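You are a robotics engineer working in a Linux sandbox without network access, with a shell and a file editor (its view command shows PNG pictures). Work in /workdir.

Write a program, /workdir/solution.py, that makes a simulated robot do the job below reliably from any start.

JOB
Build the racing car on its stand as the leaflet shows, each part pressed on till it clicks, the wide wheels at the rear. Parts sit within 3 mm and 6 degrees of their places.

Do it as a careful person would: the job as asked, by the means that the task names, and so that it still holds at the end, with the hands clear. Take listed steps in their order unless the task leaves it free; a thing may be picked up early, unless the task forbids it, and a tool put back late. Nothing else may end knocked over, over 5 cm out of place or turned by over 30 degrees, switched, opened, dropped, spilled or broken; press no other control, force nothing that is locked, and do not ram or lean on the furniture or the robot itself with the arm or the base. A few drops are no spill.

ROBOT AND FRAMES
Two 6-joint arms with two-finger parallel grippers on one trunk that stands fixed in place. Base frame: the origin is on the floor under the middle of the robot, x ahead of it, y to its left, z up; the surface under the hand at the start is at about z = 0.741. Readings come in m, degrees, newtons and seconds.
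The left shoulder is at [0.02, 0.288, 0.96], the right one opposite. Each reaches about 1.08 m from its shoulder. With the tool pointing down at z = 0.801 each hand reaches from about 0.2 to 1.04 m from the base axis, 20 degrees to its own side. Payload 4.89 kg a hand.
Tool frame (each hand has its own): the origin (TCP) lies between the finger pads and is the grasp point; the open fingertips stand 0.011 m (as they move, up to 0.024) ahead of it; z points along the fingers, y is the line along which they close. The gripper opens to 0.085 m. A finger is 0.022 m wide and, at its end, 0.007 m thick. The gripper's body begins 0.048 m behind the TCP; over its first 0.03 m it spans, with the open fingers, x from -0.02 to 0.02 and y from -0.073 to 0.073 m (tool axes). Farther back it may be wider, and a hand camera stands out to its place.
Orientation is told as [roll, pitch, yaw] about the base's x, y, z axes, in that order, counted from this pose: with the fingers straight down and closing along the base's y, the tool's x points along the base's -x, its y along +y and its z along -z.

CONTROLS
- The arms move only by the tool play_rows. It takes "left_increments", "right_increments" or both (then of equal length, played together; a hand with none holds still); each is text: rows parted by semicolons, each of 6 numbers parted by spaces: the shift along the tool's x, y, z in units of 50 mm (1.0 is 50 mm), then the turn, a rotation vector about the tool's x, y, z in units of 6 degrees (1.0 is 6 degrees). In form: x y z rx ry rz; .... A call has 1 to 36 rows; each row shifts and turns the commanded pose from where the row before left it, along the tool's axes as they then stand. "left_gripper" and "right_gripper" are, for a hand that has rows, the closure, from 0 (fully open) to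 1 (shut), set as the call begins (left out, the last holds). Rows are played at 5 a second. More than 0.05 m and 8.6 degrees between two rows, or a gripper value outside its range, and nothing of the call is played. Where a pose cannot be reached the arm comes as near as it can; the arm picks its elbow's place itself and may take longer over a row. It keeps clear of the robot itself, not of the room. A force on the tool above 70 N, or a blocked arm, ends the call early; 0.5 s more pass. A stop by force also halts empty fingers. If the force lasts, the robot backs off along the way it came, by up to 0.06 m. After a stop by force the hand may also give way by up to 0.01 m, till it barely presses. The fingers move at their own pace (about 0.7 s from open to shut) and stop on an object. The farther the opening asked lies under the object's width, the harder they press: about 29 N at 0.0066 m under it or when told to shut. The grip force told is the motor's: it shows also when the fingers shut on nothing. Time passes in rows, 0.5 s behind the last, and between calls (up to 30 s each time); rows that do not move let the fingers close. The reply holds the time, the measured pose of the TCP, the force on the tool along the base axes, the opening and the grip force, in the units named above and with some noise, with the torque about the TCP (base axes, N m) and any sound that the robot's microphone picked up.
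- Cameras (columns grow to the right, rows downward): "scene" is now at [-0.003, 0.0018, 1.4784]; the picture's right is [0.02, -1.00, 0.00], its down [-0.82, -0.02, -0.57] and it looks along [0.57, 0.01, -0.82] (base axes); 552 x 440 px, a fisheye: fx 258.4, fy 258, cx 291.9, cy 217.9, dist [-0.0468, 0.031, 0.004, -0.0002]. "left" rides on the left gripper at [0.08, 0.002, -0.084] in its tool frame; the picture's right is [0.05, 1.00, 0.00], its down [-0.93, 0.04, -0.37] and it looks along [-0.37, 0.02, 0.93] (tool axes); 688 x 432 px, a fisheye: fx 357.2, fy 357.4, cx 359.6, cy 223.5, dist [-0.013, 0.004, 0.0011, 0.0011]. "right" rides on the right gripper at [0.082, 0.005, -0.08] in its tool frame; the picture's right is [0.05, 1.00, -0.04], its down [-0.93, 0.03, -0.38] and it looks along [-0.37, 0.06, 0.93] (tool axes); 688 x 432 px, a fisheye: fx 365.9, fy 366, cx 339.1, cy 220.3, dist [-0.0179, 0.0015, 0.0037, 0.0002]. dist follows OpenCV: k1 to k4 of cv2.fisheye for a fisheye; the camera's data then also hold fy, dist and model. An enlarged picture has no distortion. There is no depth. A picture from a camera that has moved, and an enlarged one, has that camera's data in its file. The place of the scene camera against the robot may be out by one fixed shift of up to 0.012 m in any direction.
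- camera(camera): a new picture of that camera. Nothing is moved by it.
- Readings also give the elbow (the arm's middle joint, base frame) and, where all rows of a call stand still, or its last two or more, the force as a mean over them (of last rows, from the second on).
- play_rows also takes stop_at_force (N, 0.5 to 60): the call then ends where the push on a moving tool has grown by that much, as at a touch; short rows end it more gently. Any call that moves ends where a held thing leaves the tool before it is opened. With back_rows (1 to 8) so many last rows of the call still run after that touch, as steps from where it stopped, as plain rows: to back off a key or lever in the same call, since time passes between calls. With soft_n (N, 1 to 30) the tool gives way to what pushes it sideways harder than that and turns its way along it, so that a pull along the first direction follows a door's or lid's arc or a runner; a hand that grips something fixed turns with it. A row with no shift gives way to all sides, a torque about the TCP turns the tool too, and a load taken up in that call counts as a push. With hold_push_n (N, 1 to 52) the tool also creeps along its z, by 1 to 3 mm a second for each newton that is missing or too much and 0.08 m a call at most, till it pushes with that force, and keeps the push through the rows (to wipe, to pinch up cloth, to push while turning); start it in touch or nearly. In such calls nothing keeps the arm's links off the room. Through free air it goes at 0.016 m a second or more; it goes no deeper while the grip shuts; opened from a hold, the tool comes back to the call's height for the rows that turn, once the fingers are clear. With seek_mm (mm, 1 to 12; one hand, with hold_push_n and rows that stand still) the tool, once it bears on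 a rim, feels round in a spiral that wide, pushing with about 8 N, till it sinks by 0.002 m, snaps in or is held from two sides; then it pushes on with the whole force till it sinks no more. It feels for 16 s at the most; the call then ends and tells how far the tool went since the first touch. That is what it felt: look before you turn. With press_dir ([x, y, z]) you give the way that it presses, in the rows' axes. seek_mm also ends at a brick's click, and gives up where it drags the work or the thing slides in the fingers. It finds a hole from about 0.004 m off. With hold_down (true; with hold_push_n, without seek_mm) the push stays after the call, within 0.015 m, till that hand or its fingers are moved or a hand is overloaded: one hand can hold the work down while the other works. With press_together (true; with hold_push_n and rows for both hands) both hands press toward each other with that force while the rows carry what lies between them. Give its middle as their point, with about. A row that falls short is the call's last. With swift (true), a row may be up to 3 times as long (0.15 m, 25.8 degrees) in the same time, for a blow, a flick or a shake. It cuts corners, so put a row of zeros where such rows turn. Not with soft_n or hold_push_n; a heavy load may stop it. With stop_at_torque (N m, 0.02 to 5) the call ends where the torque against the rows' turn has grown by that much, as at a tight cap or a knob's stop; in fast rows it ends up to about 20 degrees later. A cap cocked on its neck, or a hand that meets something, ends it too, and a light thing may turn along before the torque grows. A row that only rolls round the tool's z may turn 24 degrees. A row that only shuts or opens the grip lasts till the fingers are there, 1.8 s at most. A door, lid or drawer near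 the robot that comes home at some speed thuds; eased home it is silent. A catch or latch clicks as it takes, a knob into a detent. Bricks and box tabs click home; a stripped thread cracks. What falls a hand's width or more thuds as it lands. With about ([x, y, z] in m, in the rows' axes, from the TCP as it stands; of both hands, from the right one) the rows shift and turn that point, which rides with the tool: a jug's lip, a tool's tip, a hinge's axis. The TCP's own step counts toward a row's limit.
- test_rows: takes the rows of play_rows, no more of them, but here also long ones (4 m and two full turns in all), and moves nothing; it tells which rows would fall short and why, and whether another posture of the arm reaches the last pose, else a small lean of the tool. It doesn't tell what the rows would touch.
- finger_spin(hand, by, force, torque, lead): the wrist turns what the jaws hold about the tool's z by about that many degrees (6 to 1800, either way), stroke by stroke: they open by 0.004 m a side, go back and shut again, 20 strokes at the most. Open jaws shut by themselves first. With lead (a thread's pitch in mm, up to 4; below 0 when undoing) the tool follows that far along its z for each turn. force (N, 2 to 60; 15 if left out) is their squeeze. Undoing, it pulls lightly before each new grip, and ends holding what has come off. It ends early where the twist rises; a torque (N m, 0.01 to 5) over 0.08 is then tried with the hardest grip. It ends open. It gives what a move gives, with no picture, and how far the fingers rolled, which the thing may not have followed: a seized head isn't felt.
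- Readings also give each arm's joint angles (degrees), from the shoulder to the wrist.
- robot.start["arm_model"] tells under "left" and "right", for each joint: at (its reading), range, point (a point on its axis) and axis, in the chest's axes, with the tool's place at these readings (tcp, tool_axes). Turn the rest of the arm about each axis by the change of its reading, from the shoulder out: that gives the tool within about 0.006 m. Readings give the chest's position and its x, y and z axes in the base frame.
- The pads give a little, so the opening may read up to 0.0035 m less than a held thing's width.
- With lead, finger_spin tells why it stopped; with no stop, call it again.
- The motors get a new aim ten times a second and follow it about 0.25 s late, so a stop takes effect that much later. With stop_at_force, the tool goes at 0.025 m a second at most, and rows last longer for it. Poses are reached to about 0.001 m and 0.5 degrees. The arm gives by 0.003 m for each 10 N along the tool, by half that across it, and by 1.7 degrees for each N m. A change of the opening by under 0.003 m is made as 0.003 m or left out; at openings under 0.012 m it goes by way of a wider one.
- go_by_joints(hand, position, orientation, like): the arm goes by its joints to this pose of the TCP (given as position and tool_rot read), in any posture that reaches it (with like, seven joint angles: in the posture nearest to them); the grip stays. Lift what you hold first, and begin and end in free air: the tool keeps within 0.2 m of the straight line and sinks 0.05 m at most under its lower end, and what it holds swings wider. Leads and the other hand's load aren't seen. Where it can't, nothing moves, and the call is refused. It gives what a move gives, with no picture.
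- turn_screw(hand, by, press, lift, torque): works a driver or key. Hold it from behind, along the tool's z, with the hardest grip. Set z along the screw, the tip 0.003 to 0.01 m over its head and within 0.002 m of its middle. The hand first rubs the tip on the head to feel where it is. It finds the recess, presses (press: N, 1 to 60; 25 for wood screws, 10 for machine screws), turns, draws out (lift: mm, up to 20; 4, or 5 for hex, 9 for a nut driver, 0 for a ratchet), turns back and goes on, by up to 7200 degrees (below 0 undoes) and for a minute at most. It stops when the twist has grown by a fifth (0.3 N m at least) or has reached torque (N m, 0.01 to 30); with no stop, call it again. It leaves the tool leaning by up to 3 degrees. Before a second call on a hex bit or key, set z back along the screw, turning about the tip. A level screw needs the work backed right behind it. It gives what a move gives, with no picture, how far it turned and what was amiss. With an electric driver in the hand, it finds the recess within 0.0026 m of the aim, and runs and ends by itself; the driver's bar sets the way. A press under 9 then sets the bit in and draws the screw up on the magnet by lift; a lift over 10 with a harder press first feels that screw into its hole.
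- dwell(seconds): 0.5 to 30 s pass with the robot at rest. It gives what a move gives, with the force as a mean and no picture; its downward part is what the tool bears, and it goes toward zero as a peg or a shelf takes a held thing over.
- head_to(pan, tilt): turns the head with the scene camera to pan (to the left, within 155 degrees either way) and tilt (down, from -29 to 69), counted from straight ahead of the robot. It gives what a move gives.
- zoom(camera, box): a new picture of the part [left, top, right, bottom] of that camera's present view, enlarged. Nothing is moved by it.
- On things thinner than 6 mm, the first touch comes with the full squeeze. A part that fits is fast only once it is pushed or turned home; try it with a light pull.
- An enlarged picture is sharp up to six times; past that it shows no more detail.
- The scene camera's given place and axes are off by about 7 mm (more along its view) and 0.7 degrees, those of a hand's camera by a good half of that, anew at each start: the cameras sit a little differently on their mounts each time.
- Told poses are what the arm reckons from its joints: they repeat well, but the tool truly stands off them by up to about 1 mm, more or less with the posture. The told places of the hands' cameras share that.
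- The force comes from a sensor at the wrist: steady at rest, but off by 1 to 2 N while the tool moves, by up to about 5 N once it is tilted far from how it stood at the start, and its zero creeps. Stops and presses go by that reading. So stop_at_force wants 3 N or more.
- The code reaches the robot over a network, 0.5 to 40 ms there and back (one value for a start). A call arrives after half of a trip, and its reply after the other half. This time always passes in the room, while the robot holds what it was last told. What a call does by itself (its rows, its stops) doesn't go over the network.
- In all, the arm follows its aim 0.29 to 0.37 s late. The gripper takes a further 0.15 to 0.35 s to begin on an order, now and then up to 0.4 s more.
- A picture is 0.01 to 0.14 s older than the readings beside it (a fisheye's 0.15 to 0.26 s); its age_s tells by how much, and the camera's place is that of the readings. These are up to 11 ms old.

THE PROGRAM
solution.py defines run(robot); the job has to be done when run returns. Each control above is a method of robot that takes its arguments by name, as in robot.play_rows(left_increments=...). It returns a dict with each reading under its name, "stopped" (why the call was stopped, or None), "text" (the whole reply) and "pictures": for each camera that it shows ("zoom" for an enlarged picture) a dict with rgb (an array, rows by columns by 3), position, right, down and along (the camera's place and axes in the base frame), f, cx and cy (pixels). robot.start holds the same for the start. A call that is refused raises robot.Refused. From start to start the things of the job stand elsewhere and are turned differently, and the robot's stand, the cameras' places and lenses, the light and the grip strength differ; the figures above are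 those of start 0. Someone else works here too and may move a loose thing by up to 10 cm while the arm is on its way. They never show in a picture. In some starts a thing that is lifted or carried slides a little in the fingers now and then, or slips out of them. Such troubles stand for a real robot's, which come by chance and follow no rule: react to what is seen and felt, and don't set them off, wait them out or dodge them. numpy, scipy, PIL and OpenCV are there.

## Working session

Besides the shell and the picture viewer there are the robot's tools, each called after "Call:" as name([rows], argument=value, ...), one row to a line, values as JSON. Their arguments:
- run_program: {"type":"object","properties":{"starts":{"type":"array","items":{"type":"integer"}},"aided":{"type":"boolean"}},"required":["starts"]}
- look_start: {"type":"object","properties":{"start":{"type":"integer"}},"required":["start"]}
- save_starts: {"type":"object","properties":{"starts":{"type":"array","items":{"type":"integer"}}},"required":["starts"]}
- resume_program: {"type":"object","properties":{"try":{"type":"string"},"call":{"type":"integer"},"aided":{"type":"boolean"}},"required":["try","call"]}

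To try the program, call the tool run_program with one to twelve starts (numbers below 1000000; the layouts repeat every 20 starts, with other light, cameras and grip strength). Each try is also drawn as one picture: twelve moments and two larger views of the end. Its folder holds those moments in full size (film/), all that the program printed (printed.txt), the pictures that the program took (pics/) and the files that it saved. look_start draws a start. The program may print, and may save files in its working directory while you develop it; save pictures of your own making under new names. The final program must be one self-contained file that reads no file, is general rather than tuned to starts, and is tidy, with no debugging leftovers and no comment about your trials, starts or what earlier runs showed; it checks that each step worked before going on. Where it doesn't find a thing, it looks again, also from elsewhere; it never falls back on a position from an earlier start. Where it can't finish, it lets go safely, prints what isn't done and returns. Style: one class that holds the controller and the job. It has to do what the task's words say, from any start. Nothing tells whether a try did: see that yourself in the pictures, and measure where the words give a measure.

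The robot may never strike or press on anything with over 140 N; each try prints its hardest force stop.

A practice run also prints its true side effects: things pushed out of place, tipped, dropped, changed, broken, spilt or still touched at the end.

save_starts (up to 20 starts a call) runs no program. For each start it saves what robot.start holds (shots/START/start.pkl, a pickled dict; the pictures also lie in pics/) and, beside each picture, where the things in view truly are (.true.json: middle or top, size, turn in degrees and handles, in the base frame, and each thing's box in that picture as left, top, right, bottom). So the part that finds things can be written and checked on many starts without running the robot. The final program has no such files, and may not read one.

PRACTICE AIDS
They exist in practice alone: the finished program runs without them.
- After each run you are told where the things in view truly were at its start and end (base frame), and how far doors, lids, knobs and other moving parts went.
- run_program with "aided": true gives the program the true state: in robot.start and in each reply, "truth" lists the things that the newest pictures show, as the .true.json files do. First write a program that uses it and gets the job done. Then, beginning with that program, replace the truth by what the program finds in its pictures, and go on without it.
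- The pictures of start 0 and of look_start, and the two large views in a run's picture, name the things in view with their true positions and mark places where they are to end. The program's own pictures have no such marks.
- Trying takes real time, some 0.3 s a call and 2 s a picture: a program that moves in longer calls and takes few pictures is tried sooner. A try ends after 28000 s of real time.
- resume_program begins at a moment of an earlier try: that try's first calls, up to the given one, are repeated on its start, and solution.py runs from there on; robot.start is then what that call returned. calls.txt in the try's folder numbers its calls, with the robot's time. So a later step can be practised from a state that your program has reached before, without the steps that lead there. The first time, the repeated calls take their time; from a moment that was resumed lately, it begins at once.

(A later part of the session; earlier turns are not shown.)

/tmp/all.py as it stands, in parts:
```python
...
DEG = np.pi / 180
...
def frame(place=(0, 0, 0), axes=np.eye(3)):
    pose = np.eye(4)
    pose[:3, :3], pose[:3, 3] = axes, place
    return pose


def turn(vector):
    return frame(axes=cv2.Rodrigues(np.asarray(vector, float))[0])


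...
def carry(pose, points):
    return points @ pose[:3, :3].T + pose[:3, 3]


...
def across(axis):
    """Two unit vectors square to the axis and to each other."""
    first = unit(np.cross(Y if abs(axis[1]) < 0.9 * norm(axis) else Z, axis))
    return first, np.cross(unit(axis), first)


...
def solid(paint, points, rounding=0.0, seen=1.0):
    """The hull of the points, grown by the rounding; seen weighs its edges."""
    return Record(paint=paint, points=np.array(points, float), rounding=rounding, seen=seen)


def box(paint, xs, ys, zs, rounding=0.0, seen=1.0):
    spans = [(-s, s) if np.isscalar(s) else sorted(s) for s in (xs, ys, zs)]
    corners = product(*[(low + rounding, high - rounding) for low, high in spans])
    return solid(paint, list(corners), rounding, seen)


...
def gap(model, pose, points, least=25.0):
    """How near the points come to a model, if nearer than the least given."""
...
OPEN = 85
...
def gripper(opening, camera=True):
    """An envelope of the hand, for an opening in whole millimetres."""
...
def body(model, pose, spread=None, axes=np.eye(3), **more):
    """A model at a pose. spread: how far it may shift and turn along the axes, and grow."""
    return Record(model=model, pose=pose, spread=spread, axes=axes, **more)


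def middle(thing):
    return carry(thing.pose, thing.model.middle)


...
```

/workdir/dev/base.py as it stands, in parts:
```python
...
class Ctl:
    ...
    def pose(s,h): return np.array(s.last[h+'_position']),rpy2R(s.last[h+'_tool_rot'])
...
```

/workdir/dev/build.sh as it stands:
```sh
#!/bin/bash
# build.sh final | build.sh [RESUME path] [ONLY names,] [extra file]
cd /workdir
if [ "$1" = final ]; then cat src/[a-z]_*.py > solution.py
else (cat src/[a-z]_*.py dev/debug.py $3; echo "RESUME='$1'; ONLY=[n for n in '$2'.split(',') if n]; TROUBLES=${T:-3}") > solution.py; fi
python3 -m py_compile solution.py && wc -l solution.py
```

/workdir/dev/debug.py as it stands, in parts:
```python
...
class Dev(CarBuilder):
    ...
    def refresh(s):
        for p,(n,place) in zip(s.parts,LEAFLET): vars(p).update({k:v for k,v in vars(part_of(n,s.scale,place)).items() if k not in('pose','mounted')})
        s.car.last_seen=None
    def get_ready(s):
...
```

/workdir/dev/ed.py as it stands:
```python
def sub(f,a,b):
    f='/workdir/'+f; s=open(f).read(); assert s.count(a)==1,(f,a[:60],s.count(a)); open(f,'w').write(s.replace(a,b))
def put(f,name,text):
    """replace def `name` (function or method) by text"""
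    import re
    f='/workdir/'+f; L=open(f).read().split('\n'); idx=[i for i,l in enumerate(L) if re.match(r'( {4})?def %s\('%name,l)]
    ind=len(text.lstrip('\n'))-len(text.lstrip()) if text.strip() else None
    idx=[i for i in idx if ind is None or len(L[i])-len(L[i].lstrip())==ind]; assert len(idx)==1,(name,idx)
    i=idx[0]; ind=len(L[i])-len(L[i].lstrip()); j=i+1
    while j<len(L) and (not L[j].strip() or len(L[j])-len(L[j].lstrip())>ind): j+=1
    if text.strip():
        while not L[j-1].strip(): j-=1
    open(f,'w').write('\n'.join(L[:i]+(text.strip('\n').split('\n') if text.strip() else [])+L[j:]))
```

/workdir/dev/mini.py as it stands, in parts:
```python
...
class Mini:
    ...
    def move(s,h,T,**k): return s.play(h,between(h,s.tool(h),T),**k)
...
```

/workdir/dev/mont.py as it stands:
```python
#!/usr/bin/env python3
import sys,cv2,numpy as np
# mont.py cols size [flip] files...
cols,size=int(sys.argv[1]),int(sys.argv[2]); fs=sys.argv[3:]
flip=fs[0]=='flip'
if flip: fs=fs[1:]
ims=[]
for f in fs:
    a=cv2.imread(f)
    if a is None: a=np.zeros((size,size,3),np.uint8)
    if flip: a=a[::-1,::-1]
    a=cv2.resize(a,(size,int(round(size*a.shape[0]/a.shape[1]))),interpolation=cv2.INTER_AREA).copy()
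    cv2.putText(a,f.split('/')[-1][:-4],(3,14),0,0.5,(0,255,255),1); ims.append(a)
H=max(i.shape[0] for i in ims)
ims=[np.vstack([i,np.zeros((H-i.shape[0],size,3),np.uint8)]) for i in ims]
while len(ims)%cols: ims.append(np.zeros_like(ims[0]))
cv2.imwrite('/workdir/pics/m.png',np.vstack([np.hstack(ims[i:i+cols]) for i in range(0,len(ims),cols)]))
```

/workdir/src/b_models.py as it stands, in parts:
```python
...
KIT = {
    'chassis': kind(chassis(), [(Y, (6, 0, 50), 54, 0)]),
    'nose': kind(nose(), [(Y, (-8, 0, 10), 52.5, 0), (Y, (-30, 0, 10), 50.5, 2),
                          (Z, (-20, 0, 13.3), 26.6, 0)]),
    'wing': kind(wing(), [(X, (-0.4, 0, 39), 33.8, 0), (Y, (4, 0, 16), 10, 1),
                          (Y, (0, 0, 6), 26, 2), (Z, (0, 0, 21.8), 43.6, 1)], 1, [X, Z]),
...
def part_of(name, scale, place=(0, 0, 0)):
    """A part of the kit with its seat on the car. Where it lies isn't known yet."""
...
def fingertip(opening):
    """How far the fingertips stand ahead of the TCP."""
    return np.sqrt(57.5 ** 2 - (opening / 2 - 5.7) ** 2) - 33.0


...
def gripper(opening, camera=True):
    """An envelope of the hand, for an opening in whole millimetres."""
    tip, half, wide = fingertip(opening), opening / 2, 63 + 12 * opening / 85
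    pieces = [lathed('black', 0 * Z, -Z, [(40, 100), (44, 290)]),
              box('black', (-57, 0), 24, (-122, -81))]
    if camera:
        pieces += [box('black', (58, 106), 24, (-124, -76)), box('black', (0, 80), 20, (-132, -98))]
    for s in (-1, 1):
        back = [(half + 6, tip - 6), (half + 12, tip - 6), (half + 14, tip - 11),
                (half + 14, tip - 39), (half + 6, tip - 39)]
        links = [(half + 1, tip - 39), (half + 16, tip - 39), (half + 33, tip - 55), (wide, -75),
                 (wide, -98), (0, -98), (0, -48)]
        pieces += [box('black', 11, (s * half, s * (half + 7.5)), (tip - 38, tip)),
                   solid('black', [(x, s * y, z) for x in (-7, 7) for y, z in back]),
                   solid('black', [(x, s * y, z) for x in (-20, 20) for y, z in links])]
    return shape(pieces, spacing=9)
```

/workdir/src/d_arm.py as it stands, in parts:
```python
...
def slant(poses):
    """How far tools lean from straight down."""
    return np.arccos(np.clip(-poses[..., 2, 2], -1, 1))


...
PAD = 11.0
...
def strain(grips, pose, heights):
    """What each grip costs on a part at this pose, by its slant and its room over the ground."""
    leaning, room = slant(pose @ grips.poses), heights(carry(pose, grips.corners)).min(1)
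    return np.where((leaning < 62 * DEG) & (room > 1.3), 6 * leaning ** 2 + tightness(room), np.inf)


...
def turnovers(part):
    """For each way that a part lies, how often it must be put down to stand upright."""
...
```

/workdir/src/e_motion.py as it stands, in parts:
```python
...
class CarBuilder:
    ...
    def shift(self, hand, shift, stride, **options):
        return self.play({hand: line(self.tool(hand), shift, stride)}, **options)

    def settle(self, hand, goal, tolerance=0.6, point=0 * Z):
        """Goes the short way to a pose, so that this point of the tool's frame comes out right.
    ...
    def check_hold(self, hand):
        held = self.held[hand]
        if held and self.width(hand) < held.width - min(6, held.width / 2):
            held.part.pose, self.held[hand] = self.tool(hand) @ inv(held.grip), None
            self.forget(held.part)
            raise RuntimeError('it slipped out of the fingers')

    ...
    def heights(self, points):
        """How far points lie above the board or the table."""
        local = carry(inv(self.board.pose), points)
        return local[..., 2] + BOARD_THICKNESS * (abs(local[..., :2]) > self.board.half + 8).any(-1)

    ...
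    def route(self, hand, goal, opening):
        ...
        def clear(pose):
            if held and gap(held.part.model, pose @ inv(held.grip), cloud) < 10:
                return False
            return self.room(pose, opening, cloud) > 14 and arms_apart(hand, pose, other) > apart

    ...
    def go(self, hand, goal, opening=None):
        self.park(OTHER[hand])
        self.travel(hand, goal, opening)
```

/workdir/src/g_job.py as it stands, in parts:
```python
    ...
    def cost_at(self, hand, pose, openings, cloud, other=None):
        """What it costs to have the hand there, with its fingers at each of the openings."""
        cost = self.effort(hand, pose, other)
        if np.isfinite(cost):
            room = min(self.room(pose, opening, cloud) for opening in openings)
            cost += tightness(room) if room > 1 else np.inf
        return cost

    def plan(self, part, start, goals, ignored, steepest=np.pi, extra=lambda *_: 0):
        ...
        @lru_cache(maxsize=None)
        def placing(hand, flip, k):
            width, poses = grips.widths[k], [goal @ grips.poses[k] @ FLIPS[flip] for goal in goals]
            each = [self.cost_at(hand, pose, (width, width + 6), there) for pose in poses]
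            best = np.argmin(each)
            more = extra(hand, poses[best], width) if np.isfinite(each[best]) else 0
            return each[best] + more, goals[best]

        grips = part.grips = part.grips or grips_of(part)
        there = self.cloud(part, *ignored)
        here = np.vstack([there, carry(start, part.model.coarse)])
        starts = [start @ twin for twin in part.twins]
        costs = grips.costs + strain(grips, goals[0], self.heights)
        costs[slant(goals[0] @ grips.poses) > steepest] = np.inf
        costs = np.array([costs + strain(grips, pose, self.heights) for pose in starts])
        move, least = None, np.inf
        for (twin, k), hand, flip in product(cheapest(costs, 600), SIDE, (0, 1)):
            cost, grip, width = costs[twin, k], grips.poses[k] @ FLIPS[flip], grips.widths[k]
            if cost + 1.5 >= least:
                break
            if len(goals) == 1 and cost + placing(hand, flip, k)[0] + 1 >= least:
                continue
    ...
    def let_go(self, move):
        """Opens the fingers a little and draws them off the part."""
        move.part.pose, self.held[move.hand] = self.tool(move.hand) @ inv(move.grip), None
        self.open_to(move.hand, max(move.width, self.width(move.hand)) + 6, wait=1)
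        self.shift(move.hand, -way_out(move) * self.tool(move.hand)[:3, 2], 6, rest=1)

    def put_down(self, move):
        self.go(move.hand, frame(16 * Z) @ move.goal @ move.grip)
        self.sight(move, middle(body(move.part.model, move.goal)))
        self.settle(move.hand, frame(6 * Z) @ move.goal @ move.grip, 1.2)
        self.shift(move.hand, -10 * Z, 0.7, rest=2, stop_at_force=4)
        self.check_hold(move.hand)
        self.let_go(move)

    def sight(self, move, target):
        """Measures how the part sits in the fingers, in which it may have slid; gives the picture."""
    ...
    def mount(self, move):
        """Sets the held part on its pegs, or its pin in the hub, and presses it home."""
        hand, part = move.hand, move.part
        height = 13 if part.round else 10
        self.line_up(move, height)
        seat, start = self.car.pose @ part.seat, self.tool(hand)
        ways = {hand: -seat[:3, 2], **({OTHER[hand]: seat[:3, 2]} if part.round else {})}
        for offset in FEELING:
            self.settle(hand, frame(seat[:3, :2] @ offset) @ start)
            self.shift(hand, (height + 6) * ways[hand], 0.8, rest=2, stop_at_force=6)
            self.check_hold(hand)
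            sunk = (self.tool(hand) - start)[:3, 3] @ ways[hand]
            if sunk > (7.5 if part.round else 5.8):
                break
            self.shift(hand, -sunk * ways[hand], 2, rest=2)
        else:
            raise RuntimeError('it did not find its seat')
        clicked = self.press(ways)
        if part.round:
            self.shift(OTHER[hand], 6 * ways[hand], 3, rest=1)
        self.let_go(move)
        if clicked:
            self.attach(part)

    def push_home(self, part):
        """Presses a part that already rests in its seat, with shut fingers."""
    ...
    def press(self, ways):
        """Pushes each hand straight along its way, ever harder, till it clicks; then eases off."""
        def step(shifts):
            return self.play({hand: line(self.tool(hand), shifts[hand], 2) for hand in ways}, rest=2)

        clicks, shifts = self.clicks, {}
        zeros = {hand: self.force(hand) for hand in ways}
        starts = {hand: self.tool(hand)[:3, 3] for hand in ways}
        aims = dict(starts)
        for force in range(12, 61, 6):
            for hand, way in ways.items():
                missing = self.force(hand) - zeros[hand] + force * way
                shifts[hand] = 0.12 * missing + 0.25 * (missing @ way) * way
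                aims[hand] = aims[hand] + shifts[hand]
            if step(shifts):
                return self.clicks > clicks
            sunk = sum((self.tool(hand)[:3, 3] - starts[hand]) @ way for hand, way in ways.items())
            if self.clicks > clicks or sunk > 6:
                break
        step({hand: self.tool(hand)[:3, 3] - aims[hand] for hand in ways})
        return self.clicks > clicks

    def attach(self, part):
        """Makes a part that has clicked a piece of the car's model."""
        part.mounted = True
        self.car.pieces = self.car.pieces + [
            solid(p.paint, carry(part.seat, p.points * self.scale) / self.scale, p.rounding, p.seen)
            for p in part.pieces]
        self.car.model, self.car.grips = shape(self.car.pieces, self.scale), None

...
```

```bash
cd /workdir && cat runs/019_start0/out.txt
```

```text
#194 inspect hoop [704. 258. 782.] up [0. 0. 1.] moved 2.1 179 [0.3 0.4 0.7] m0.60
#194 pick hoop left w36.6+14 tip [ 4.   0.  32.1] z [ 0.  0. -1.] x [-1.  0.  0.] slant 0 0
#200   held w36.7 fix [-0.15  0.15 -0.03  0.01 -0.11  0.09] match 0.58
#204   sight [ 0.03 -0.62 -0.33 -0.5  -1.03 -0.15] m [0.47 0.52 0.5  0.38 0.51 0.4 ]
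#204   car [0.37 0.86 0.15 0.03] m0.60 len532
#207   sight [-0.14  0.42 -2.2   0.43  1.38  0.02] m [0.37 0.51 0.6  0.37 0.5  0.4 ]
#207   car [-0.13 -0.24 -0.01  0.03] m0.59 len701
#210   touch at [-0.04  0.11  1.61  0.03  0.04  0.05] tries 1
#214   press True peak 20 steps 3 sunk 1.3 after [3.2 2.  0.4]
#216 MOUNTED hoop
#216 snap t454 cpu8
#223 inspect intake [ 725. -272.  763.] up [0. 0. 1.] moved 0.6 2 [0.2 0.2 0.7] m0.64
#223 pick intake right w21.1+14 tip [0.  0.  8.8] z [ 0.  0. -1.] x [1. 0. 0.] slant 0 0
#228   held w21.1 fix [-0.47 -0.17  0.   -0.02 -0.01 -0.05] match 0.71
#230   sight [ 0.19 -0.3   0.05  0.1  -0.17 -0.3 ] m [0.63 0.63 0.62 0.34 0.37 0.39]
#230   car [ 0.04 -0.86 -0.06 -0.02] m0.60 len1161
#232   sight [ 0.04  0.28 -0.03  0.19 -0.07  0.21] m [0.6  0.59 0.59 0.39 0.43 0.39]
#232   car [-0.07  0.15 -0.05 -0.04] m0.58 len892
#233   touch at [ 0.15 -0.05  1.01 -0.21 -0.15 -0.02] tries 1
#241   press True peak 40 steps 7 sunk 3.7 after [ 0.  -0.5 -2.2]
#243 MOUNTED intake
#243 snap t512 cpu11
#249 inspect gearbox [ 804. -383.  765.] up [0. 0. 1.] moved 0.8 1 [ 0.2 -0.1  0.6] m0.81
#249 pick gearbox right w26.0+14 tip [0.  0.  6.8] z [ 0.  0. -1.] x [1. 0. 0.] slant 0 0
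#255   held w26.1 fix [ 0.03 -0.2   0.01  0.01  0.04  0.06] match 0.60
#259   sight [-0.67 -0.07 -3.31  0.11  1.89  0.44] m [0.32 0.71 0.71 0.42 0.32 0.28]
#259   car [-0.11  0.62  0.06  0.11] m0.66 len606
#262   sight [-0.03  0.06  0.03 -0.02  0.03 -0.09] m [0.7  0.7  0.62 0.4  0.39 0.4 ]
#262   car [-0.06 -0.14  0.32  0.01] m0.68 len355
#263   touch at [ 0.08  0.11  1.22  0.22 -0.04  0.05] tries 1
#266   press True peak 15 steps 2 sunk 1.1 after [ 0.9 -0.6  0.2]
#268 MOUNTED gearbox
#268 snap t567 cpu14
#274 inspect wing [ 732. -374.  768.] up [1.  0.  0.1] moved 0.5 0 [0.5 0.1 0.5] m0.68
#274 pick wing right w9.3+14 tip [11.5  0.  11.3] z [-0.71  0.   -0.71] x [-0.7  0.   0.7] slant 39 45
#280   held w9.4 fix [-0.08  0.34  0.01  0.46 -0.26  0.33] match 0.53
#281 TROUBLE put_down:1692 go:1280 travel:1267 check_hold:1197 it slipped out of the fingers
#293 inspect wing [ 599. -403.  773.] up [ 0.22  0.   -0.98] moved 0.7 1 [ 0.6  0.4 -0.2] m0.65
#293 pick wing right w24.1+14 tip [-2.7  0.  15.6] z [-0.26  0.    0.97] x [1.  0.  0.3] slant 3 3
#299   held w24.2 fix [-0.26  0.32  0.04 -0.04  0.52 -0.09] match 0.71
#301   sight [ 0.53 -0.38 -0.08 -0.21 -0.39 -0.1 ] m [0.68 0.68 0.68 0.28 0.32 0.68]
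#311 inspect wing [ 635. -376.  773.] up [ 0.22  0.   -0.98] moved 0.5 0 [ 0.8 -0.5  0.2] m0.66
#311 pick wing right w24.1+14 tip [0.1 0.  5.5] z [-0.87  0.    0.5 ] x [0.5 0.  0.9] slant 48 36
#316   held w24.2 fix [-0.25  0.46 -0.12 -0.03  0.26  0.03] match 0.71
#318   sight [ 0.31 -0.16 -0.06  0.07 -0.41  0.33] m [0.14 0.14 0.13 0.14 0.13 0.16]
#319 TROUBLE put_down:1694 settle:1187 the hand met something
#319 build_in:1964 build_in:1871 advance:1953 ValueError('enough')
```

```bash
cd /workdir/runs/019_start0 && grep -A8 -E '^(277|314) ' log.txt | cut -c1-230; ../../dev/mont.py 2 520 v0318_si_wing.jpg $(ls film/* | tail -1); ls film
```

```text
277 play t592 right_=13 stop_a=6 r p[ 729.9 -371.4  797. ] r[ -0.4 -39.6 -41.6] F[1.2 0.4 0. ] T[-0.06  0.13 -0.09] w22.6 g0  
278 play t593 right_=3 stop_a=6 r p[ 728.7 -371.2  795.9] r[ -0.4 -39.6 -41.6] F[ 1.3  0.3 -0.4] T[-0.05  0.11 -0.11] w23.0 g0  
279 play t595 right_=6 right_=1.0 r p[ 728.8 -371.1  795. ] r[ -0.4 -39.6 -41.6] F[ 1.7  0.3 -0.2] T[-0.04  0.13 -0.1 ] w9.4 g28  
280 play t597 right_=4 r p[ 728.5 -371.2  809.7] r[ -0.4 -39.6 -41.6] F[ 1.6  0.1 -0.8] T[-0.06  0.11 -0.1 ] w9.4 g29  
##   held w9.4 fix [-0.08  0.34  0.01  0.46 -0.26  0.33] match 0.53
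281 play t601 right_=19 r p[ 655.9 -342.5  796.7] r[-0.3 45.  44.9] F[-0.6  0.7 -0.4] T[-0.02 -0.02  0.03] w0.0 g23 stopped in row 19 (right hand): the held thing left the tool 
## TROUBLE put_down:1692 go:1280 travel:1267 check_hold:1197 it slipped out of the fingers
282 play t606 right_=22 right_=0.0 r p[ 657.3 -259.6 1066.8] r[   0.2  -17.1 -104.2] F[ 0.3 -0.2 -0.6] T[ 0.04  0.03 -0.08] w85.0 g0  
283 zoom {'camera': 'right', 'box': [171, 23, 463, 315]}
--
314 play t683 right_=10 stop_a=6 r p[ 620.9 -376.   805.2] r[  0.  -47.3   0.2] F[ 2.6  0.2 -0.1] T[-0.05  0.25  0.02] w38.2 g0  
315 play t685 right_=6 right_=0.83 r p[ 620.9 -376.   805.2] r[  0.  -47.3   0.2] F[ 2.5  0.1 -0.1] T[-0.05  0.23  0.05] w24.2 g26  
316 play t687 right_=4 r p[ 620.8 -376.2  819.2] r[  0.  -47.3   0.2] F[ 2.6  0.1 -1.1] T[-0.05  0.17  0.01] w24.2 g27  
##   held w24.2 fix [-0.25  0.46 -0.12 -0.03  0.26  0.03] match 0.71
317 play t691 right_=17 r p[ 656.6 -354.4  803.4] r[ 0.  35.7 45. ] F[-1.3 -0.5  3.1] T[-0.13 -0.04 -0.04] w25.4 g28  
318 zoom {'camera': 'right', 'box': [137, 100, 469, 432]}
##   sight [ 0.31 -0.16 -0.06  0.07 -0.41  0.33] m [0.14 0.14 0.13 0.14 0.13 0.16]
319 play t692 right_=5 stop_a=6 r p[ 657.  -354.9  802. ] r[ 0.3 35.7 45.1] F[-0.6 -0.3 -0.6] T[ 0.08 -0.04 -0.04] w25.4 g28 stopped in row 3 (right hand): force 
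## TROUBLE put_down:1694 settle:1187 the hand met something
00_0s.png
01_25s.png
02_63s.png
03_111s.png
04_141s.png
05_181s.png
06_233s.png
07_291s.png
08_366s.png
09_454s.png
10_565s.png
11_692s.png
```

View /workdir/pics/m.png

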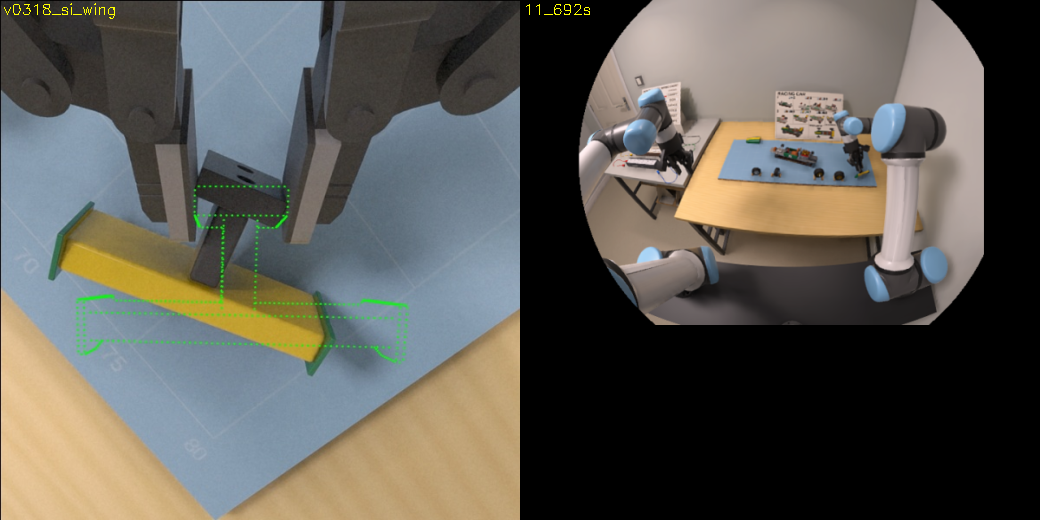

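```bash
cd /workdir/dev; python3 - <<'E'
from ed import *
put('src/e_motion.py','room','''
    def clearance(self, model, pose, cloud):
        return min(gap(model, pose, cloud), self.heights(carry(pose, model.rim)).min())

    def room(self, pose, opening, cloud):
        """How much room a hand has at this pose."""
        return self.clearance(gripper(round(min(opening, OPEN))), pose, cloud)
''')
sub('src/e_motion.py',"if held and gap(held.part.model, pose @ inv(held.grip), cloud) < 10:","if held and self.clearance(held.part.model, pose @ inv(held.grip), cloud) < 12:")
put('src/g_job.py','put_down','''
    def put_down(self, move):
        self.go(move.hand, frame(16 * Z) @ move.goal @ move.grip)
        self.sight(move, middle(body(move.part.model, move.goal)))
        self.settle(move.hand, frame(15 * Z) @ move.goal @ move.grip, 2)
        self.shift(move.hand, -22 * Z, 0.8, rest=2, stop_at_force=4)
        self.check_hold(move.hand)
        self.let_go(move)
''')
sub('src/g_job.py',"""            each = [self.cost_at(hand, pose, (width, width + 6), there) for pose in poses]
""","""            each = ways + [self.cost_at(hand, pose, (width, width + 6), there) for pose in poses]
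""")
sub('src/g_job.py',"""        starts = [start @ twin for twin in part.twins]
""","""        starts = [start @ twin for twin in part.twins]
        ways = norm((np.array(goals) - start)[:, :3, 3], axis=1) / 100
""")
E
T=2 ./build.sh /workdir/runs/019_start0/snap268.pkl; head -3 ../runs/019_start0/calls.txt | cut -c1-150;  tail -2 ../runs/019_start0/calls.txt | cut -c1-150
```

```text
1978 solution.py
1 2.9 s play_rows
2 5.1 s play_rows
3 6.2 s head_to
318 690.8 s zoom
319 692.1 s play_rows
```

Call:
resume_program(try="019_start0", call=268, aided=true)

```text
start 0: the program ran to its end; ended at 814 s after 104 calls; force stops 0; side effects: racer tub is still touched; picture: runs/020_start0/film.png
truly, at the start (base frame, m): racing car chassis middle [0.76, -0.008, 0.78], turned -111.0 degrees; copper radiator middle [0.755, 0.157, 0.758], turned -70.0 degrees; green nose cowl middle [0.918, 0.237, 0.766], turned -92.0 degrees; tan racing seat middle [0.838, 0.307, 0.773], turned -155.0 degrees; black dashboard middle [0.566, 0.197, 0.751], turned -129.0 degrees; silver roll hoop middle [0.704, 0.258, 0.783], turned 52.0 degrees; racing engine middle [0.846, -0.246, 0.769], turned 172.0 degrees; gold intake block middle [0.725, -0.272, 0.764], turned -121.0 degrees; grey gearbox middle [0.804, -0.383, 0.766], turned 155.0 degrees; yellow rear wing middle [0.732, -0.374, 0.768], turned -42.0 degrees; front racing wheel middle [0.642, 0.179, 0.776], turned 96.0 degrees; front racing wheel middle [0.641, 0.069, 0.776], turned 161.0 degrees; rear racing wheel middle [0.629, -0.139, 0.778], turned 97.0 degrees; rear racing wheel middle [0.608, -0.24, 0.778], turned 85.0 degrees; blue project board middle [0.75, -0.038, 0.751], turned -94.0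 degrees
truly, at the end (base frame, m): racing car chassis middle [0.76, -0.009, 0.78], turned -110.0 degrees; green nose cowl middle [0.791, 0.075, 0.8], turned -111.0 degrees; tan racing seat middle [0.756, -0.019, 0.807], turned -111.0 degrees; black dashboard middle [0.771, 0.022, 0.802], turned -111.0 degrees; silver roll hoop middle [0.746, -0.047, 0.816], turned -110.0 degrees; racing engine middle [0.735, -0.075, 0.802], turned -110.0 degrees; gold intake block middle [0.735, -0.075, 0.823], turned -110.0 degrees; grey gearbox middle [0.72, -0.115, 0.799], turned -110.0 degrees; yellow rear wing middle [0.718, -0.121, 0.827], turned -111.0 degrees; front racing wheel middle [0.643, 0.179, 0.776], turned 96.0 degrees; front racing wheel middle [0.641, 0.069, 0.776], turned 161.0 degrees; rear racing wheel middle [0.629, -0.139, 0.778], turned 97.0 degrees; rear racing wheel middle [0.608, -0.24, 0.778], turned 85.0 degrees; blue project board middle [0.75, -0.038, 0.751], turned -94.0 degrees; racing car leaflet middle [1.037, -0.112, 0.874], turned -93.0 degrees
wing: it slipped out of the fingers
exception
```

```bash
cd /workdir && cat runs/020_start0/out.txt
```

```text
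#274 inspect wing [ 731. -374.  768.] up [1.  0.  0.1] moved 0.4 0 [0.6 0.1 0.3] m0.69
#274 pick wing right w9.3+14 tip [11.5  0.  11.3] z [-0.71  0.   -0.71] x [-0.7  0.   0.7] slant 39 45
#281   held w9.4 fix [-0.05  0.35  0.05  0.44 -0.32  0.34] match 0.54
#284 TROUBLE put_down:1695 go:1282 travel:1274 settle:1184 check_hold:1197 it slipped out of the fingers
#296 inspect wing [ 725. -371.  768.] up [1.  0.  0.1] moved 0.3 1 [ 0.7 -0.2  0.3] m0.76
#296 pick wing right w9.3+14 tip [10.9  0.  14.4] z [-0.87  0.   -0.5 ] x [-0.5  0.   0.9] slant 24 60
#301   held w9.4 fix [ 0.14  0.32 -0.32  0.04 -0.44 -0.03] match 0.73
#305   sight [ 0.24  0.05 -1.64 -0.17  0.89  0.13] m [0.57 0.62 0.68 0.23 0.58 0.23]
#315 inspect wing [ 725. -366.  775.] up [0. 0. 1.] moved 2.2 0 [ 0.6 -0.2  0.4] m0.72
#315 pick wing right w31.4+14 tip [-0.4  0.  27.3] z [ 0.  0. -1.] x [0. 1. 0.] slant 0 0
#321   held w31.2 fix [ 0.35 -0.07 -0.02  0.03  0.03  0.06] match 0.83
#323   sight [ 0.08 -0.32  0.2  -0.06  0.13  0.07] m [0.75 0.76 0.53 0.47 0.47 0.51]
#323   car [ 0.43  0.33 -0.3  -0.04] m0.58 len1091
#325   sight [ 0.13  0.06 -0.18  0.29 -0.13  0.08] m [0.76 0.76 0.53 0.38 0.43 0.52]
#325   car [-0.13 -0.15  0.    0.09] m0.57 len859
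#327   touch at [-0.06  0.46  1.15  0.23 -0.2   0.01] tries 1
#329   press True peak 7 steps 1 sunk 1.2 after [ 0.4 -1.   2.5]
#331 MOUNTED wing
#331 snap t721 cpu12
#338 inspect nose [918. 237. 766.] up [0. 0. 1.] moved 1.0 1 [0.2 0.4 0.4] m0.80
#338 pick nose left w48.7+14 tip [-7.4  0.   6.6] z [ 0.  0. -1.] x [-1.  0.  0.] slant 0 0
#344   held w49.5 fix [ 1.02  0.25 -0.09 -0.04 -0.07  0.  ] match 0.73
#348   sight [-0.59 -0.46  0.15 -0.21  0.47  0.42] m [0.77 0.77 0.77 0.77 0.77 0.53]
#348   car [0.34 0.47 0.17 0.11] m0.65 len469
#352   sight [ 0.24  0.   -0.34  0.04  0.09 -0.01] m [0.73 0.74 0.74 0.74 0.74 0.48]
#352   car [-0.01  0.08 -0.31 -0.01] m0.70 len441
#353   touch at [ 0.12 -0.11  1.26 -0.11 -0.43  0.  ] tries 1
#360   press False peak 28 steps 6 sunk 10.8 after [0.5 1.  0.5]
#368 inspect nose [789.  75. 795.] up [0. 0. 1.] moved 5.8 1 [1.6 0.4 5.2] m0.34
#368 pick nose left w48.7+14 tip [-7.4  0.   5.1] z [ 0.  0. -1.] x [1. 0. 0.] slant 0 0
#372 TROUBLE pick:1939 pick:1678 settle:1187 the hand met something
#372 build_in:1967 build_in:1874 advance:1956 ValueError('enough')
```

```bash
cd /workdir/runs/020_start0 && grep -A11 -E '^(353) ' log.txt | cut -c1-190; grep -A3 -E '^(281) ' log.txt | cut -c1-230; grep -A10 -E '^(233) ' ../019_start0/log.txt | cut -c1-190
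```

```text
353 play t777 left_i=23 stop_a=6 l p[779.9  43.8 815.4] r[   0.1    0.1 -111.1] F[0.7 1.3 1.2] T[-0.19  0.13 -0.03] w49.5 g28 stopped in row 17 (left hand): force 
##   touch at [ 0.12 -0.11  1.26 -0.11 -0.43  0.  ] tries 1
354 play t778 left_i=5 l p[780.1  43.4 815.4] r[   0.1    0.5 -111.1] F[-2.   2.1 10.1] T[-0.23  0.15 -0.05] w49.5 g28  
355 play t780 left_i=4 l p[780.   43.7 815.3] r[   0.5    0.3 -111.1] F[-0.2  0.8 15. ] T[-0.25  0.18 -0.04] w49.5 g28  
356 play t781 left_i=4 l p[780.   43.5 815.2] r[   0.5    0.3 -111.1] F[-2.4  3.2 22.6] T[-0.2   0.27 -0.04] w49.5 g28  
357 play t783 left_i=4 l p[780.   43.1 814.4] r[   0.7    0.1 -111.2] F[-3.1  2.  26.2] T[-0.33  0.28 -0.05] w49.5 g28  
358 play t784 left_i=5 l p[780.   43.7 811.3] r[   0.8    0.  -111.1] F[-0.9  1.9 28.3] T[-0.41  0.25  0.  ] w49.5 g29  
359 play t786 left_i=5 l p[779.6  43.7 804.6] r[   0.6    0.1 -111. ] F[-0.5  1.5 26.2] T[-0.29  0.31  0.05] w49.9 g29  
360 play t788 left_i=9 l p[779.3  43.7 804.6] r[   0.4    0.3 -110.9] F[0.5 1.  0.5] T[-0.24 -0.01  0.07] w49.9 g29  
##   press False peak 28 steps 6 sunk 10.8 after [0.5 1.  0.5]
361 play t790 left_i=4 left_g=0.34 l p[779.3  43.7 804.5] r[   0.4    0.3 -110.9] F[0.8 0.6 0.4] T[-0.09  0.11 -0.02] w55.8 g0  
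362 play t792 left_i=7 l p[778.5  43.7 837.5] r[   0.4    0.3 -110.9] F[ 0.9  0.8 -0.4] T[-0.14  0.11 -0.04] w55.8 g0  
281 play t600 right_=4 r p[ 728.9 -372.1  810.3] r[ -0.1 -40.  -41.6] F[ 1.4  0.3 -0.5] T[-0.06  0.12 -0.11] w9.4 g29  
##   held w9.4 fix [-0.05  0.35  0.05  0.44 -0.32  0.34] match 0.54
282 play t601 right_=2 r p[ 729.1 -372.2  826.9] r[ -0.1 -40.  -41.6] F[ 1.5  0.5 -0.9] T[-0.09  0.12 -0.13] w9.4 g29  
283 play t606 right_=22 r p[ 726.4 -338.3  826.4] r[ 0.5 45.1 89.8] F[ 0.8  0.4 -0.9] T[-0.07  0.05 -0.13] w9.4 g29  
233 play t495 right_=23 stop_a=6 r p[734.1 -75.3 846.3] r[-0.1 -0.1 69.2] F[ 0.2 -0.1  0.9] T[ 0.03  0.02 -0.02] w21.1 g25 stopped in row 17 (right hand): force 
##   touch at [ 0.15 -0.05  1.01 -0.21 -0.15 -0.02] tries 1
234 play t496 right_=5 r p[734.4 -75.2 846.2] r[-0.1 -0.1 69.2] F[-0.4 -0.3  8. ] T[-0.04  0.08 -0.03] w21.1 g25  
235 play t498 right_=5 r p[734.6 -74.8 846.2] r[-0.1 -0.1 69.3] F[-2.9 -1.  16. ] T[-0.05  0.2   0.01] w21.1 g26  
236 play t500 right_=4 r p[734.5 -74.9 846.1] r[-0.3 -0.3 69.2] F[-1.7  0.4 21.1] T[-0.02  0.17 -0.01] w21.1 g26  
237 play t501 right_=4 r p[734.6 -74.9 846. ] r[-0.3 -0.3 69.3] F[-3.5 -0.1 28.9] T[-0.07  0.24  0.  ] w21.1 g25  
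238 play t502 right_=4 r p[734.5 -74.8 845.9] r[-0.6 -0.5 69.2] F[-2.7 -0.5 34. ] T[-0.07  0.15 -0.01] w21.1 g25  
239 play t504 right_=4 r p[734.7 -74.6 845.3] r[-0.7 -0.7 69.2] F[-3.8 -1.1 38.4] T[-0.01  0.12 -0.01] w21.1 g26  
240 play t505 right_=4 r p[734.4 -74.7 842.4] r[-0.7 -0.7 69.2] F[-3.1 -2.  40.2] T[ 0.04  0.15 -0.02] w21.1 g25  ['heard: snap']
241 play t508 right_=13 r p[734.7 -74.7 842.6] r[-0.2 -0.4 69.3] F[ 0.  -0.5 -2.2] T[ 0.21 -0.09  0.02] w21.1 g25  
##   press True peak 40 steps 7 sunk 3.7 after [ 0.  -0.5 -2.2]
```

```bash
cd /workdir/dev; python3 - <<'E'
from ed import *
put('src/d_arm.py','grips_of','''
def cover(aside, behind):
    """How securely a pad covers points that lie aside of its middle and behind its tip: 0 to 1."""
    outside = np.hypot(np.maximum(abs(aside) - (PAD - 5), 0), np.maximum(5 - behind, 0))
    return np.maximum(1 - outside / 5, 0) * (behind < 36)


def grips_of(part):
    """The ways to hold a part: tool poses in its frame, fingertip corners, widths and costs."""
    aside, deep = np.mgrid[-10:11:1, -9:19:1.5].reshape(2, -1, 1)
    grips = []
    for (axis, centre, width, cost), angle in product(part.jaws, np.arange(0, 360, 15) * DEG):
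        way = carry(turn(angle * axis), across(axis)[0])
        base = frame(centre, np.c_[np.cross(axis, way), axis, way])
        x, y, z = carry(inv(base), part.model.cloud).T
        faces = [abs(side * y - width / 2) < 1.3 for side in (-1, 1)]
        touch = np.minimum(*[cover(x[face] - aside, deep - z[face]).sum(1) for face in faces])
        proud = (abs(y) > width / 2 + 1.2) & (abs(y) < width / 2 + 20)
        blocked = ((abs(x[proud] - aside) < PAD + 1.5) & (z[proud] < deep + 1.5)).any(1)
        corners = np.array([(k * x, s * (width / 2 + 9), z) for k in (-1, 1) for s in (-1, 1)
                            for x, z in [(PAD - 2.5, 0), (PAD, -2.5)]])
        for k in np.flatnonzero((touch > 1) & ~blocked):
            tip = base @ frame([aside[k, 0], 0, deep[k, 0]])
            grips.append((tip @ frame(-fingertip(width - 2) * Z), carry(tip, corners), width,
                          cost + 17 / np.sqrt(min(touch[k], 60)) + 0.15 * abs(aside[k, 0])
                          + 0.06 * abs(deep[k, 0] - 10.5)))
    poses, corners, widths, costs = map(np.array, zip(*grips))
    return Record(poses=poses, corners=corners, widths=widths, costs=costs)
''')
sub('src/b_models.py',"""        pieces += [box('black', 11, (s * half, s * (half + 7.5)), (tip - 38, tip)),
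""","""        pad = product([(8.5, 0), (11, 2.5), (11, 38)], (-1, 1), (half, half + 7.5))
        pieces += [solid('black', [(k * x, s * y, tip - z) for (x, z), k, y in pad]),
""")
sub('src/g_job.py',"""        if clicked:
            self.attach(part)

    def push_home""","""        part.pose = seat @ frame(1.3 * Z)
        if clicked:
            self.attach(part)

    def push_home""")
sub('src/g_job.py',"or sunk > 6:","or sunk > 3.5:")
sub('dev/debug.py',"s.car.last_seen=None","s.car.last_seen=s.car.grips=None")
E
cat > t_tmp.py <<'E'
from lib import *
for n in KIT:
  for sc in (.93,):
    p=part_of(n,sc); t=time.time(); g=p.grips=grips_of(p); t=time.time()-t; H=lambda q:q[...,2]
    out=[]
    for l,c in zip(p.lies,turnovers(p)):
        C=g.costs+strain(g,l,H)+strain(g,p.lies[0],H); k=C.argmin()
        out.append('%s:%.0f'%(l[2,:3].round(1)+0,c)+(' w%.0f c%.1f %.0f/%.0f'%(g.widths[k],g.costs[k],slant(l@g.poses[k])/DEG,slant(p.lies[0]@g.poses[k])/DEG) if np.isfinite(C[k]) else ''))
    print(n,len(g.costs),'%.1fs'%t,' | '.join(out).replace('  ',' ').replace('  ',' '))
E
python3 t_tmp.py; T=2 ./build.sh /workdir/runs/020_start0/snap331.pkl
```

```text
chassis 4193 0.6s [0. 0. 1.]:0 w50 c2.2 0/0
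nose 23294 0.8s [0. 0. 1.]:0 w49 c3.2 0/0 | [-1. 0. 0.]:1 w49 c4.1 45/45 | [1. 0. 0.]:1 w49 c3.7 45/45 | [ 0.1 -1. -0.2]:2 | [ 0.1 0. -1. ]:2
wing 17956 0.6s [0. 0. 1.]:0 w31 c2.4 0/0 | [ 0. -0.7 0.7]:1 w31 c2.4 29/15 | [0. 0.7 0.7]:1 w31 c2.3 14/30 | [-1. 0. 0.1]:1 w24 c9.8 23/60 | [1. 0. 0.1]:1 w9 c10.7 39/45 | [ 0.2 0. -1. ]:2
engine 18626 0.4s [0. 0. 1.]:0 w43 c2.2 0/0 | [0. 0.9 0.4]:1 w43 c4.6 38/30 | [ 0. -0.9 0.4]:1 w43 c4.5 38/30 | [-1. 0. 0.]:1 w43 c2.4 45/45 | [1. 0. 0.]:1 w43 c2.4 45/45 | [ 0. 0. -1.]:2
rear wheel 9097 0.2s [1. 0. 0.]:0 w52 c2.2 0/0 | [0.4 0. 0.9]:1 w52 c2.5 37/30 | [ 0. 0. -1.]:1 w52 c3.0 45/45
front wheel 8376 0.1s [1. 0. 0.]:0 w46 c2.2 0/0 | [0.4 0. 0.9]:1 w46 c2.6 34/30 | [ 0. 0. -1.]:1 w46 c3.7 45/45 | [0. 0. 1.]:1 w46 c2.6 45/45
dashboard 18137 0.4s [0. 0. 1.]:0 w39 c2.4 0/0 | [-0.8 0. 0.6]:1 w39 c2.8 22/30 | [-1. 0. 0.]:1 w39 c3.1 44/45 | [1. 0. 0.]:1 w39 c5.9 45/45 | [ 0. -1. 0.]:1 w20 c3.0 45/45 | [0. 1. 0.]:1 w20 c3.2 45/45 | [-0.5 -0.5 -0.7]:2 | [-0.4 0.6 -0.7]:2 | [ 0. -0.6 -0.8]:2 | [ 0. 0.6 -0.8]:2 | [ 0. 0. -1.]:2
seat 26901 0.6s [0. 0. 1.]:0 w37 c3.0 0/0 | [ 0. -1. 0.]:1 w41 c7.1 45/45 | [0. 1. 0.]:1 w41 c7.1 45/45 | [-1. 0. 0.]:1 w37 c4.6 45/45 | [ 0.7 0. -0.7]:inf
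intake 18385 0.3s [0. 0. 1.]:0 w21 c3.6 0/0 | [0. 1. 0.]:1 w37 c5.0 45/45 | [ 0. -1. 0.]:1 w37 c5.0 45/45 | [-1. 0. 0.]:1 w21 c3.9 45/45 | [1. 0. 0.]:1 w21 c4.0 45/45 | [ 0. 0. -1.]:2
gearbox 18905 0.4s [0. 0. 1.]:0 w26 c2.9 0/0 | [0. 1. 0.]:1 w39 c4.3 45/45 | [ 0. -1. 0.]:1 w39 c4.4 45/45 | [1. 0. 0.]:1 w26 c3.0 45/45 | [-1. 0. 0.]:1 w26 c3.1 45/45 | [-0.8 0. -0.6]:2 | [-0.2 -0.4 -0.9]:2 | [-0.2 0.4 -0.9]:2 | [ 0. 0. -1.]:2
radiator 17328 0.3s [0. 0. 1.]:0 w24 c3.4 0/0 | [1. 0. 0.]:1 w24 c8.7 44/45 | [-1. 0. 0.]:1 w24 c6.3 44/45 | [0. 1. 0.]:1 w11 c5.1 45/45 | [ 0. -1. 0.]:1 w11 c5.1 46/45 | [ 0. 0. -1.]:2
hoop 13967 0.4s [0. 0. 1.]:0 w11 c2.7 0/0 | [-1. 0. 0.]:1 w37 c12.8 46/45 | [1. 0. 0.]:1 w37 c12.8 46/45 | [ 0. -1. -0.1]:1 w11 c3.0 49/45 | [ 0. 1. -0.1]:1 w11 c3.0 50/45
1986 solution.py
```

Call:
resume_program(try="020_start0", call=331, aided=true)

```text
start 0: the program ran to its end; ended at 1007 s after 117 calls; force stops 0; side effects: none; picture: runs/021_start0/film.png
truly, at the start (base frame, m): racing car chassis middle [0.76, -0.008, 0.78], turned -111.0 degrees; copper radiator middle [0.755, 0.157, 0.758], turned -70.0 degrees; green nose cowl middle [0.918, 0.237, 0.766], turned -92.0 degrees; tan racing seat middle [0.838, 0.307, 0.773], turned -155.0 degrees; black dashboard middle [0.566, 0.197, 0.751], turned -129.0 degrees; silver roll hoop middle [0.704, 0.258, 0.783], turned 52.0 degrees; racing engine middle [0.846, -0.246, 0.769], turned 172.0 degrees; gold intake block middle [0.725, -0.272, 0.764], turned -121.0 degrees; grey gearbox middle [0.804, -0.383, 0.766], turned 155.0 degrees; yellow rear wing middle [0.732, -0.374, 0.768], turned -42.0 degrees; front racing wheel middle [0.642, 0.179, 0.776], turned 96.0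 degrees; front racing wheel middle [0.641, 0.069, 0.776], turned 161.0 degrees; rear racing wheel middle [0.629, -0.139, 0.778], turned 97.0 degrees; rear racing wheel middle [0.608, -0.24, 0.778], turned 85.0 degrees; blue project board middle [0.75, -0.038, 0.751], turned -94.0 degrees
truly, at the end (base frame, m): racing car chassis middle [0.76, -0.01, 0.78], turned -111.0 degrees; green nose cowl middle [0.791, 0.074, 0.799], turned -111.0 degrees; tan racing seat middle [0.756, -0.02, 0.807], turned -111.0 degrees; black dashboard middle [0.771, 0.022, 0.802], turned -111.0 degrees; silver roll hoop middle [0.746, -0.047, 0.816], turned -110.0 degrees; racing engine middle [0.735, -0.076, 0.802], turned -110.0 degrees; gold intake block middle [0.735, -0.076, 0.823], turned -111.0 degrees; grey gearbox middle [0.72, -0.116, 0.799], turned -111.0 degrees; yellow rear wing middle [0.726, -0.359, 0.768], turned 82.0 degrees; front racing wheel middle [0.643, 0.179, 0.776], turned 96.0 degrees; front racing wheel middle [0.641, 0.069, 0.776], turned 161.0 degrees; rear racing wheel middle [0.629, -0.139, 0.778], turned 97.0 degrees; rear racing wheel middle [0.671, -0.081, 0.792], turned -111.0 degrees; blue project board middle [0.751, -0.039, 0.751], turned -94.0 degrees; racing car leaflet middle [1.037, -0.112, 0.874], turned -93.0 degrees
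front wheel: the fingers did not close on it as meant
exception
```

```bash
cd /workdir && cat runs/021_start0/out.txt
```

```text
#338 inspect nose [918. 237. 766.] up [0. 0. 1.] moved 0.9 1 [0.1 0.3 0.4] m0.81
#338 pick nose left w48.7+14 tip [-7.4  0.   5.1] z [ 0.  0. -1.] x [-1.  0.  0.] slant 0 0
#343   held w49.5 fix [ 1.09  0.19 -0.23  0.    0.08 -0.01] match 0.67
#347   sight [-0.39  0.16 -0.32 -0.08  0.18  0.11] m [0.76 0.75 0.72 0.71 0.78 0.65]
#347   car [ 0.22  0.42 -0.11  0.08] m0.71 len460
#349   sight [ 1.9  -0.07 -4.82 -0.21 -2.69 -0.1 ] m [0.36 0.67 0.76 0.76 0.68 0.41]
#349   car [ 0.07  0.03  0.14 -0.02] m0.73 len452
#351   touch at [ 0.11 -0.21  1.42 -0.18 -0.21 -0.37] tries 1
#359   press False peak 39 steps 7 sunk 12.1 after [1.5 1.4 0.3]
#367 inspect nose [790.  75. 800.] up [0. 0. 1.] moved 1.3 0 [-0.2  0.1  0.1] m0.81
#370   car [-0.75 -0.66 -0.19  0.13] m0.47 len1650
#381   press True peak 45 steps 7 sunk 1.0 after [0.7 1.2 0.4]
#382 MOUNTED nose
#382 snap t834 cpu9
#390 inspect rear wheel [ 607. -240.  779.] up [1. 0. 0.] moved 0.5 4 [ 0.7 -0.  -0.5] m0.94
#390 pick rear wheel left w51.9+14 tip [-3.2  0.  -4. ] z [-0.97  0.   -0.26] x [-0.3  0.   1. ] slant 21 15
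#396   held w52.3 fix [-0.11  0.29 -0.06  0.01 -0.04  0.  ] match 0.75
#400   sight [ 0.1   0.57 -0.14  0.02 -0.01  0.09] m [0.68 0.69 0.58 0.32 0.43 0.38]
#400   car [ 0.07  0.14  0.04 -0.15] m0.39 len394
#405   car [ 0.14 -0.71  0.06  0.26] m0.45 len1921
#409   sight [-0.04  0.02  0.17  0.02 -0.14 -0.04] m [0.71 0.71 0.45 0.36 0.42 0.45]
#409   car [ 0.05  1.16 -0.15  0.  ] m0.50 len372
#412   touch at [ 0.48 -0.97  0.11 -0.17  0.16 -0.03] tries 1
#414   press True peak 13 steps 1 sunk -0.2 after [-2.5  1.2 -2. ]
#417 MOUNTED rear wheel
#417 snap t921 cpu17
#425 inspect front wheel [641.  69. 776.] up [1. 0. 0.] moved 1.3 3 [ 0.   0.5 -0.5] m0.93
#425 pick chassis right w50.1+14 tip [ 5.6  0.  36.2] z [ 0.  0. -1.] x [1. 0. 0.] slant 0 0
#433 TROUBLE pick:1947 pick:1690 the fingers did not close on it as meant
#440 inspect front wheel [641.  68. 776.] up [1. 0. 0.] moved 0.4 0 [ 0.1  0.6 -0.1] m0.95
#440 pick chassis right w50.1+14 tip [ 5.6  0.  36.2] z [ 0.  0. -1.] x [1. 0. 0.] slant 0 0
#448 TROUBLE pick:1947 pick:1690 the fingers did not close on it as meant
#448 build_in:1975 build_in:1882 advance:1964 ValueError('enough')
```

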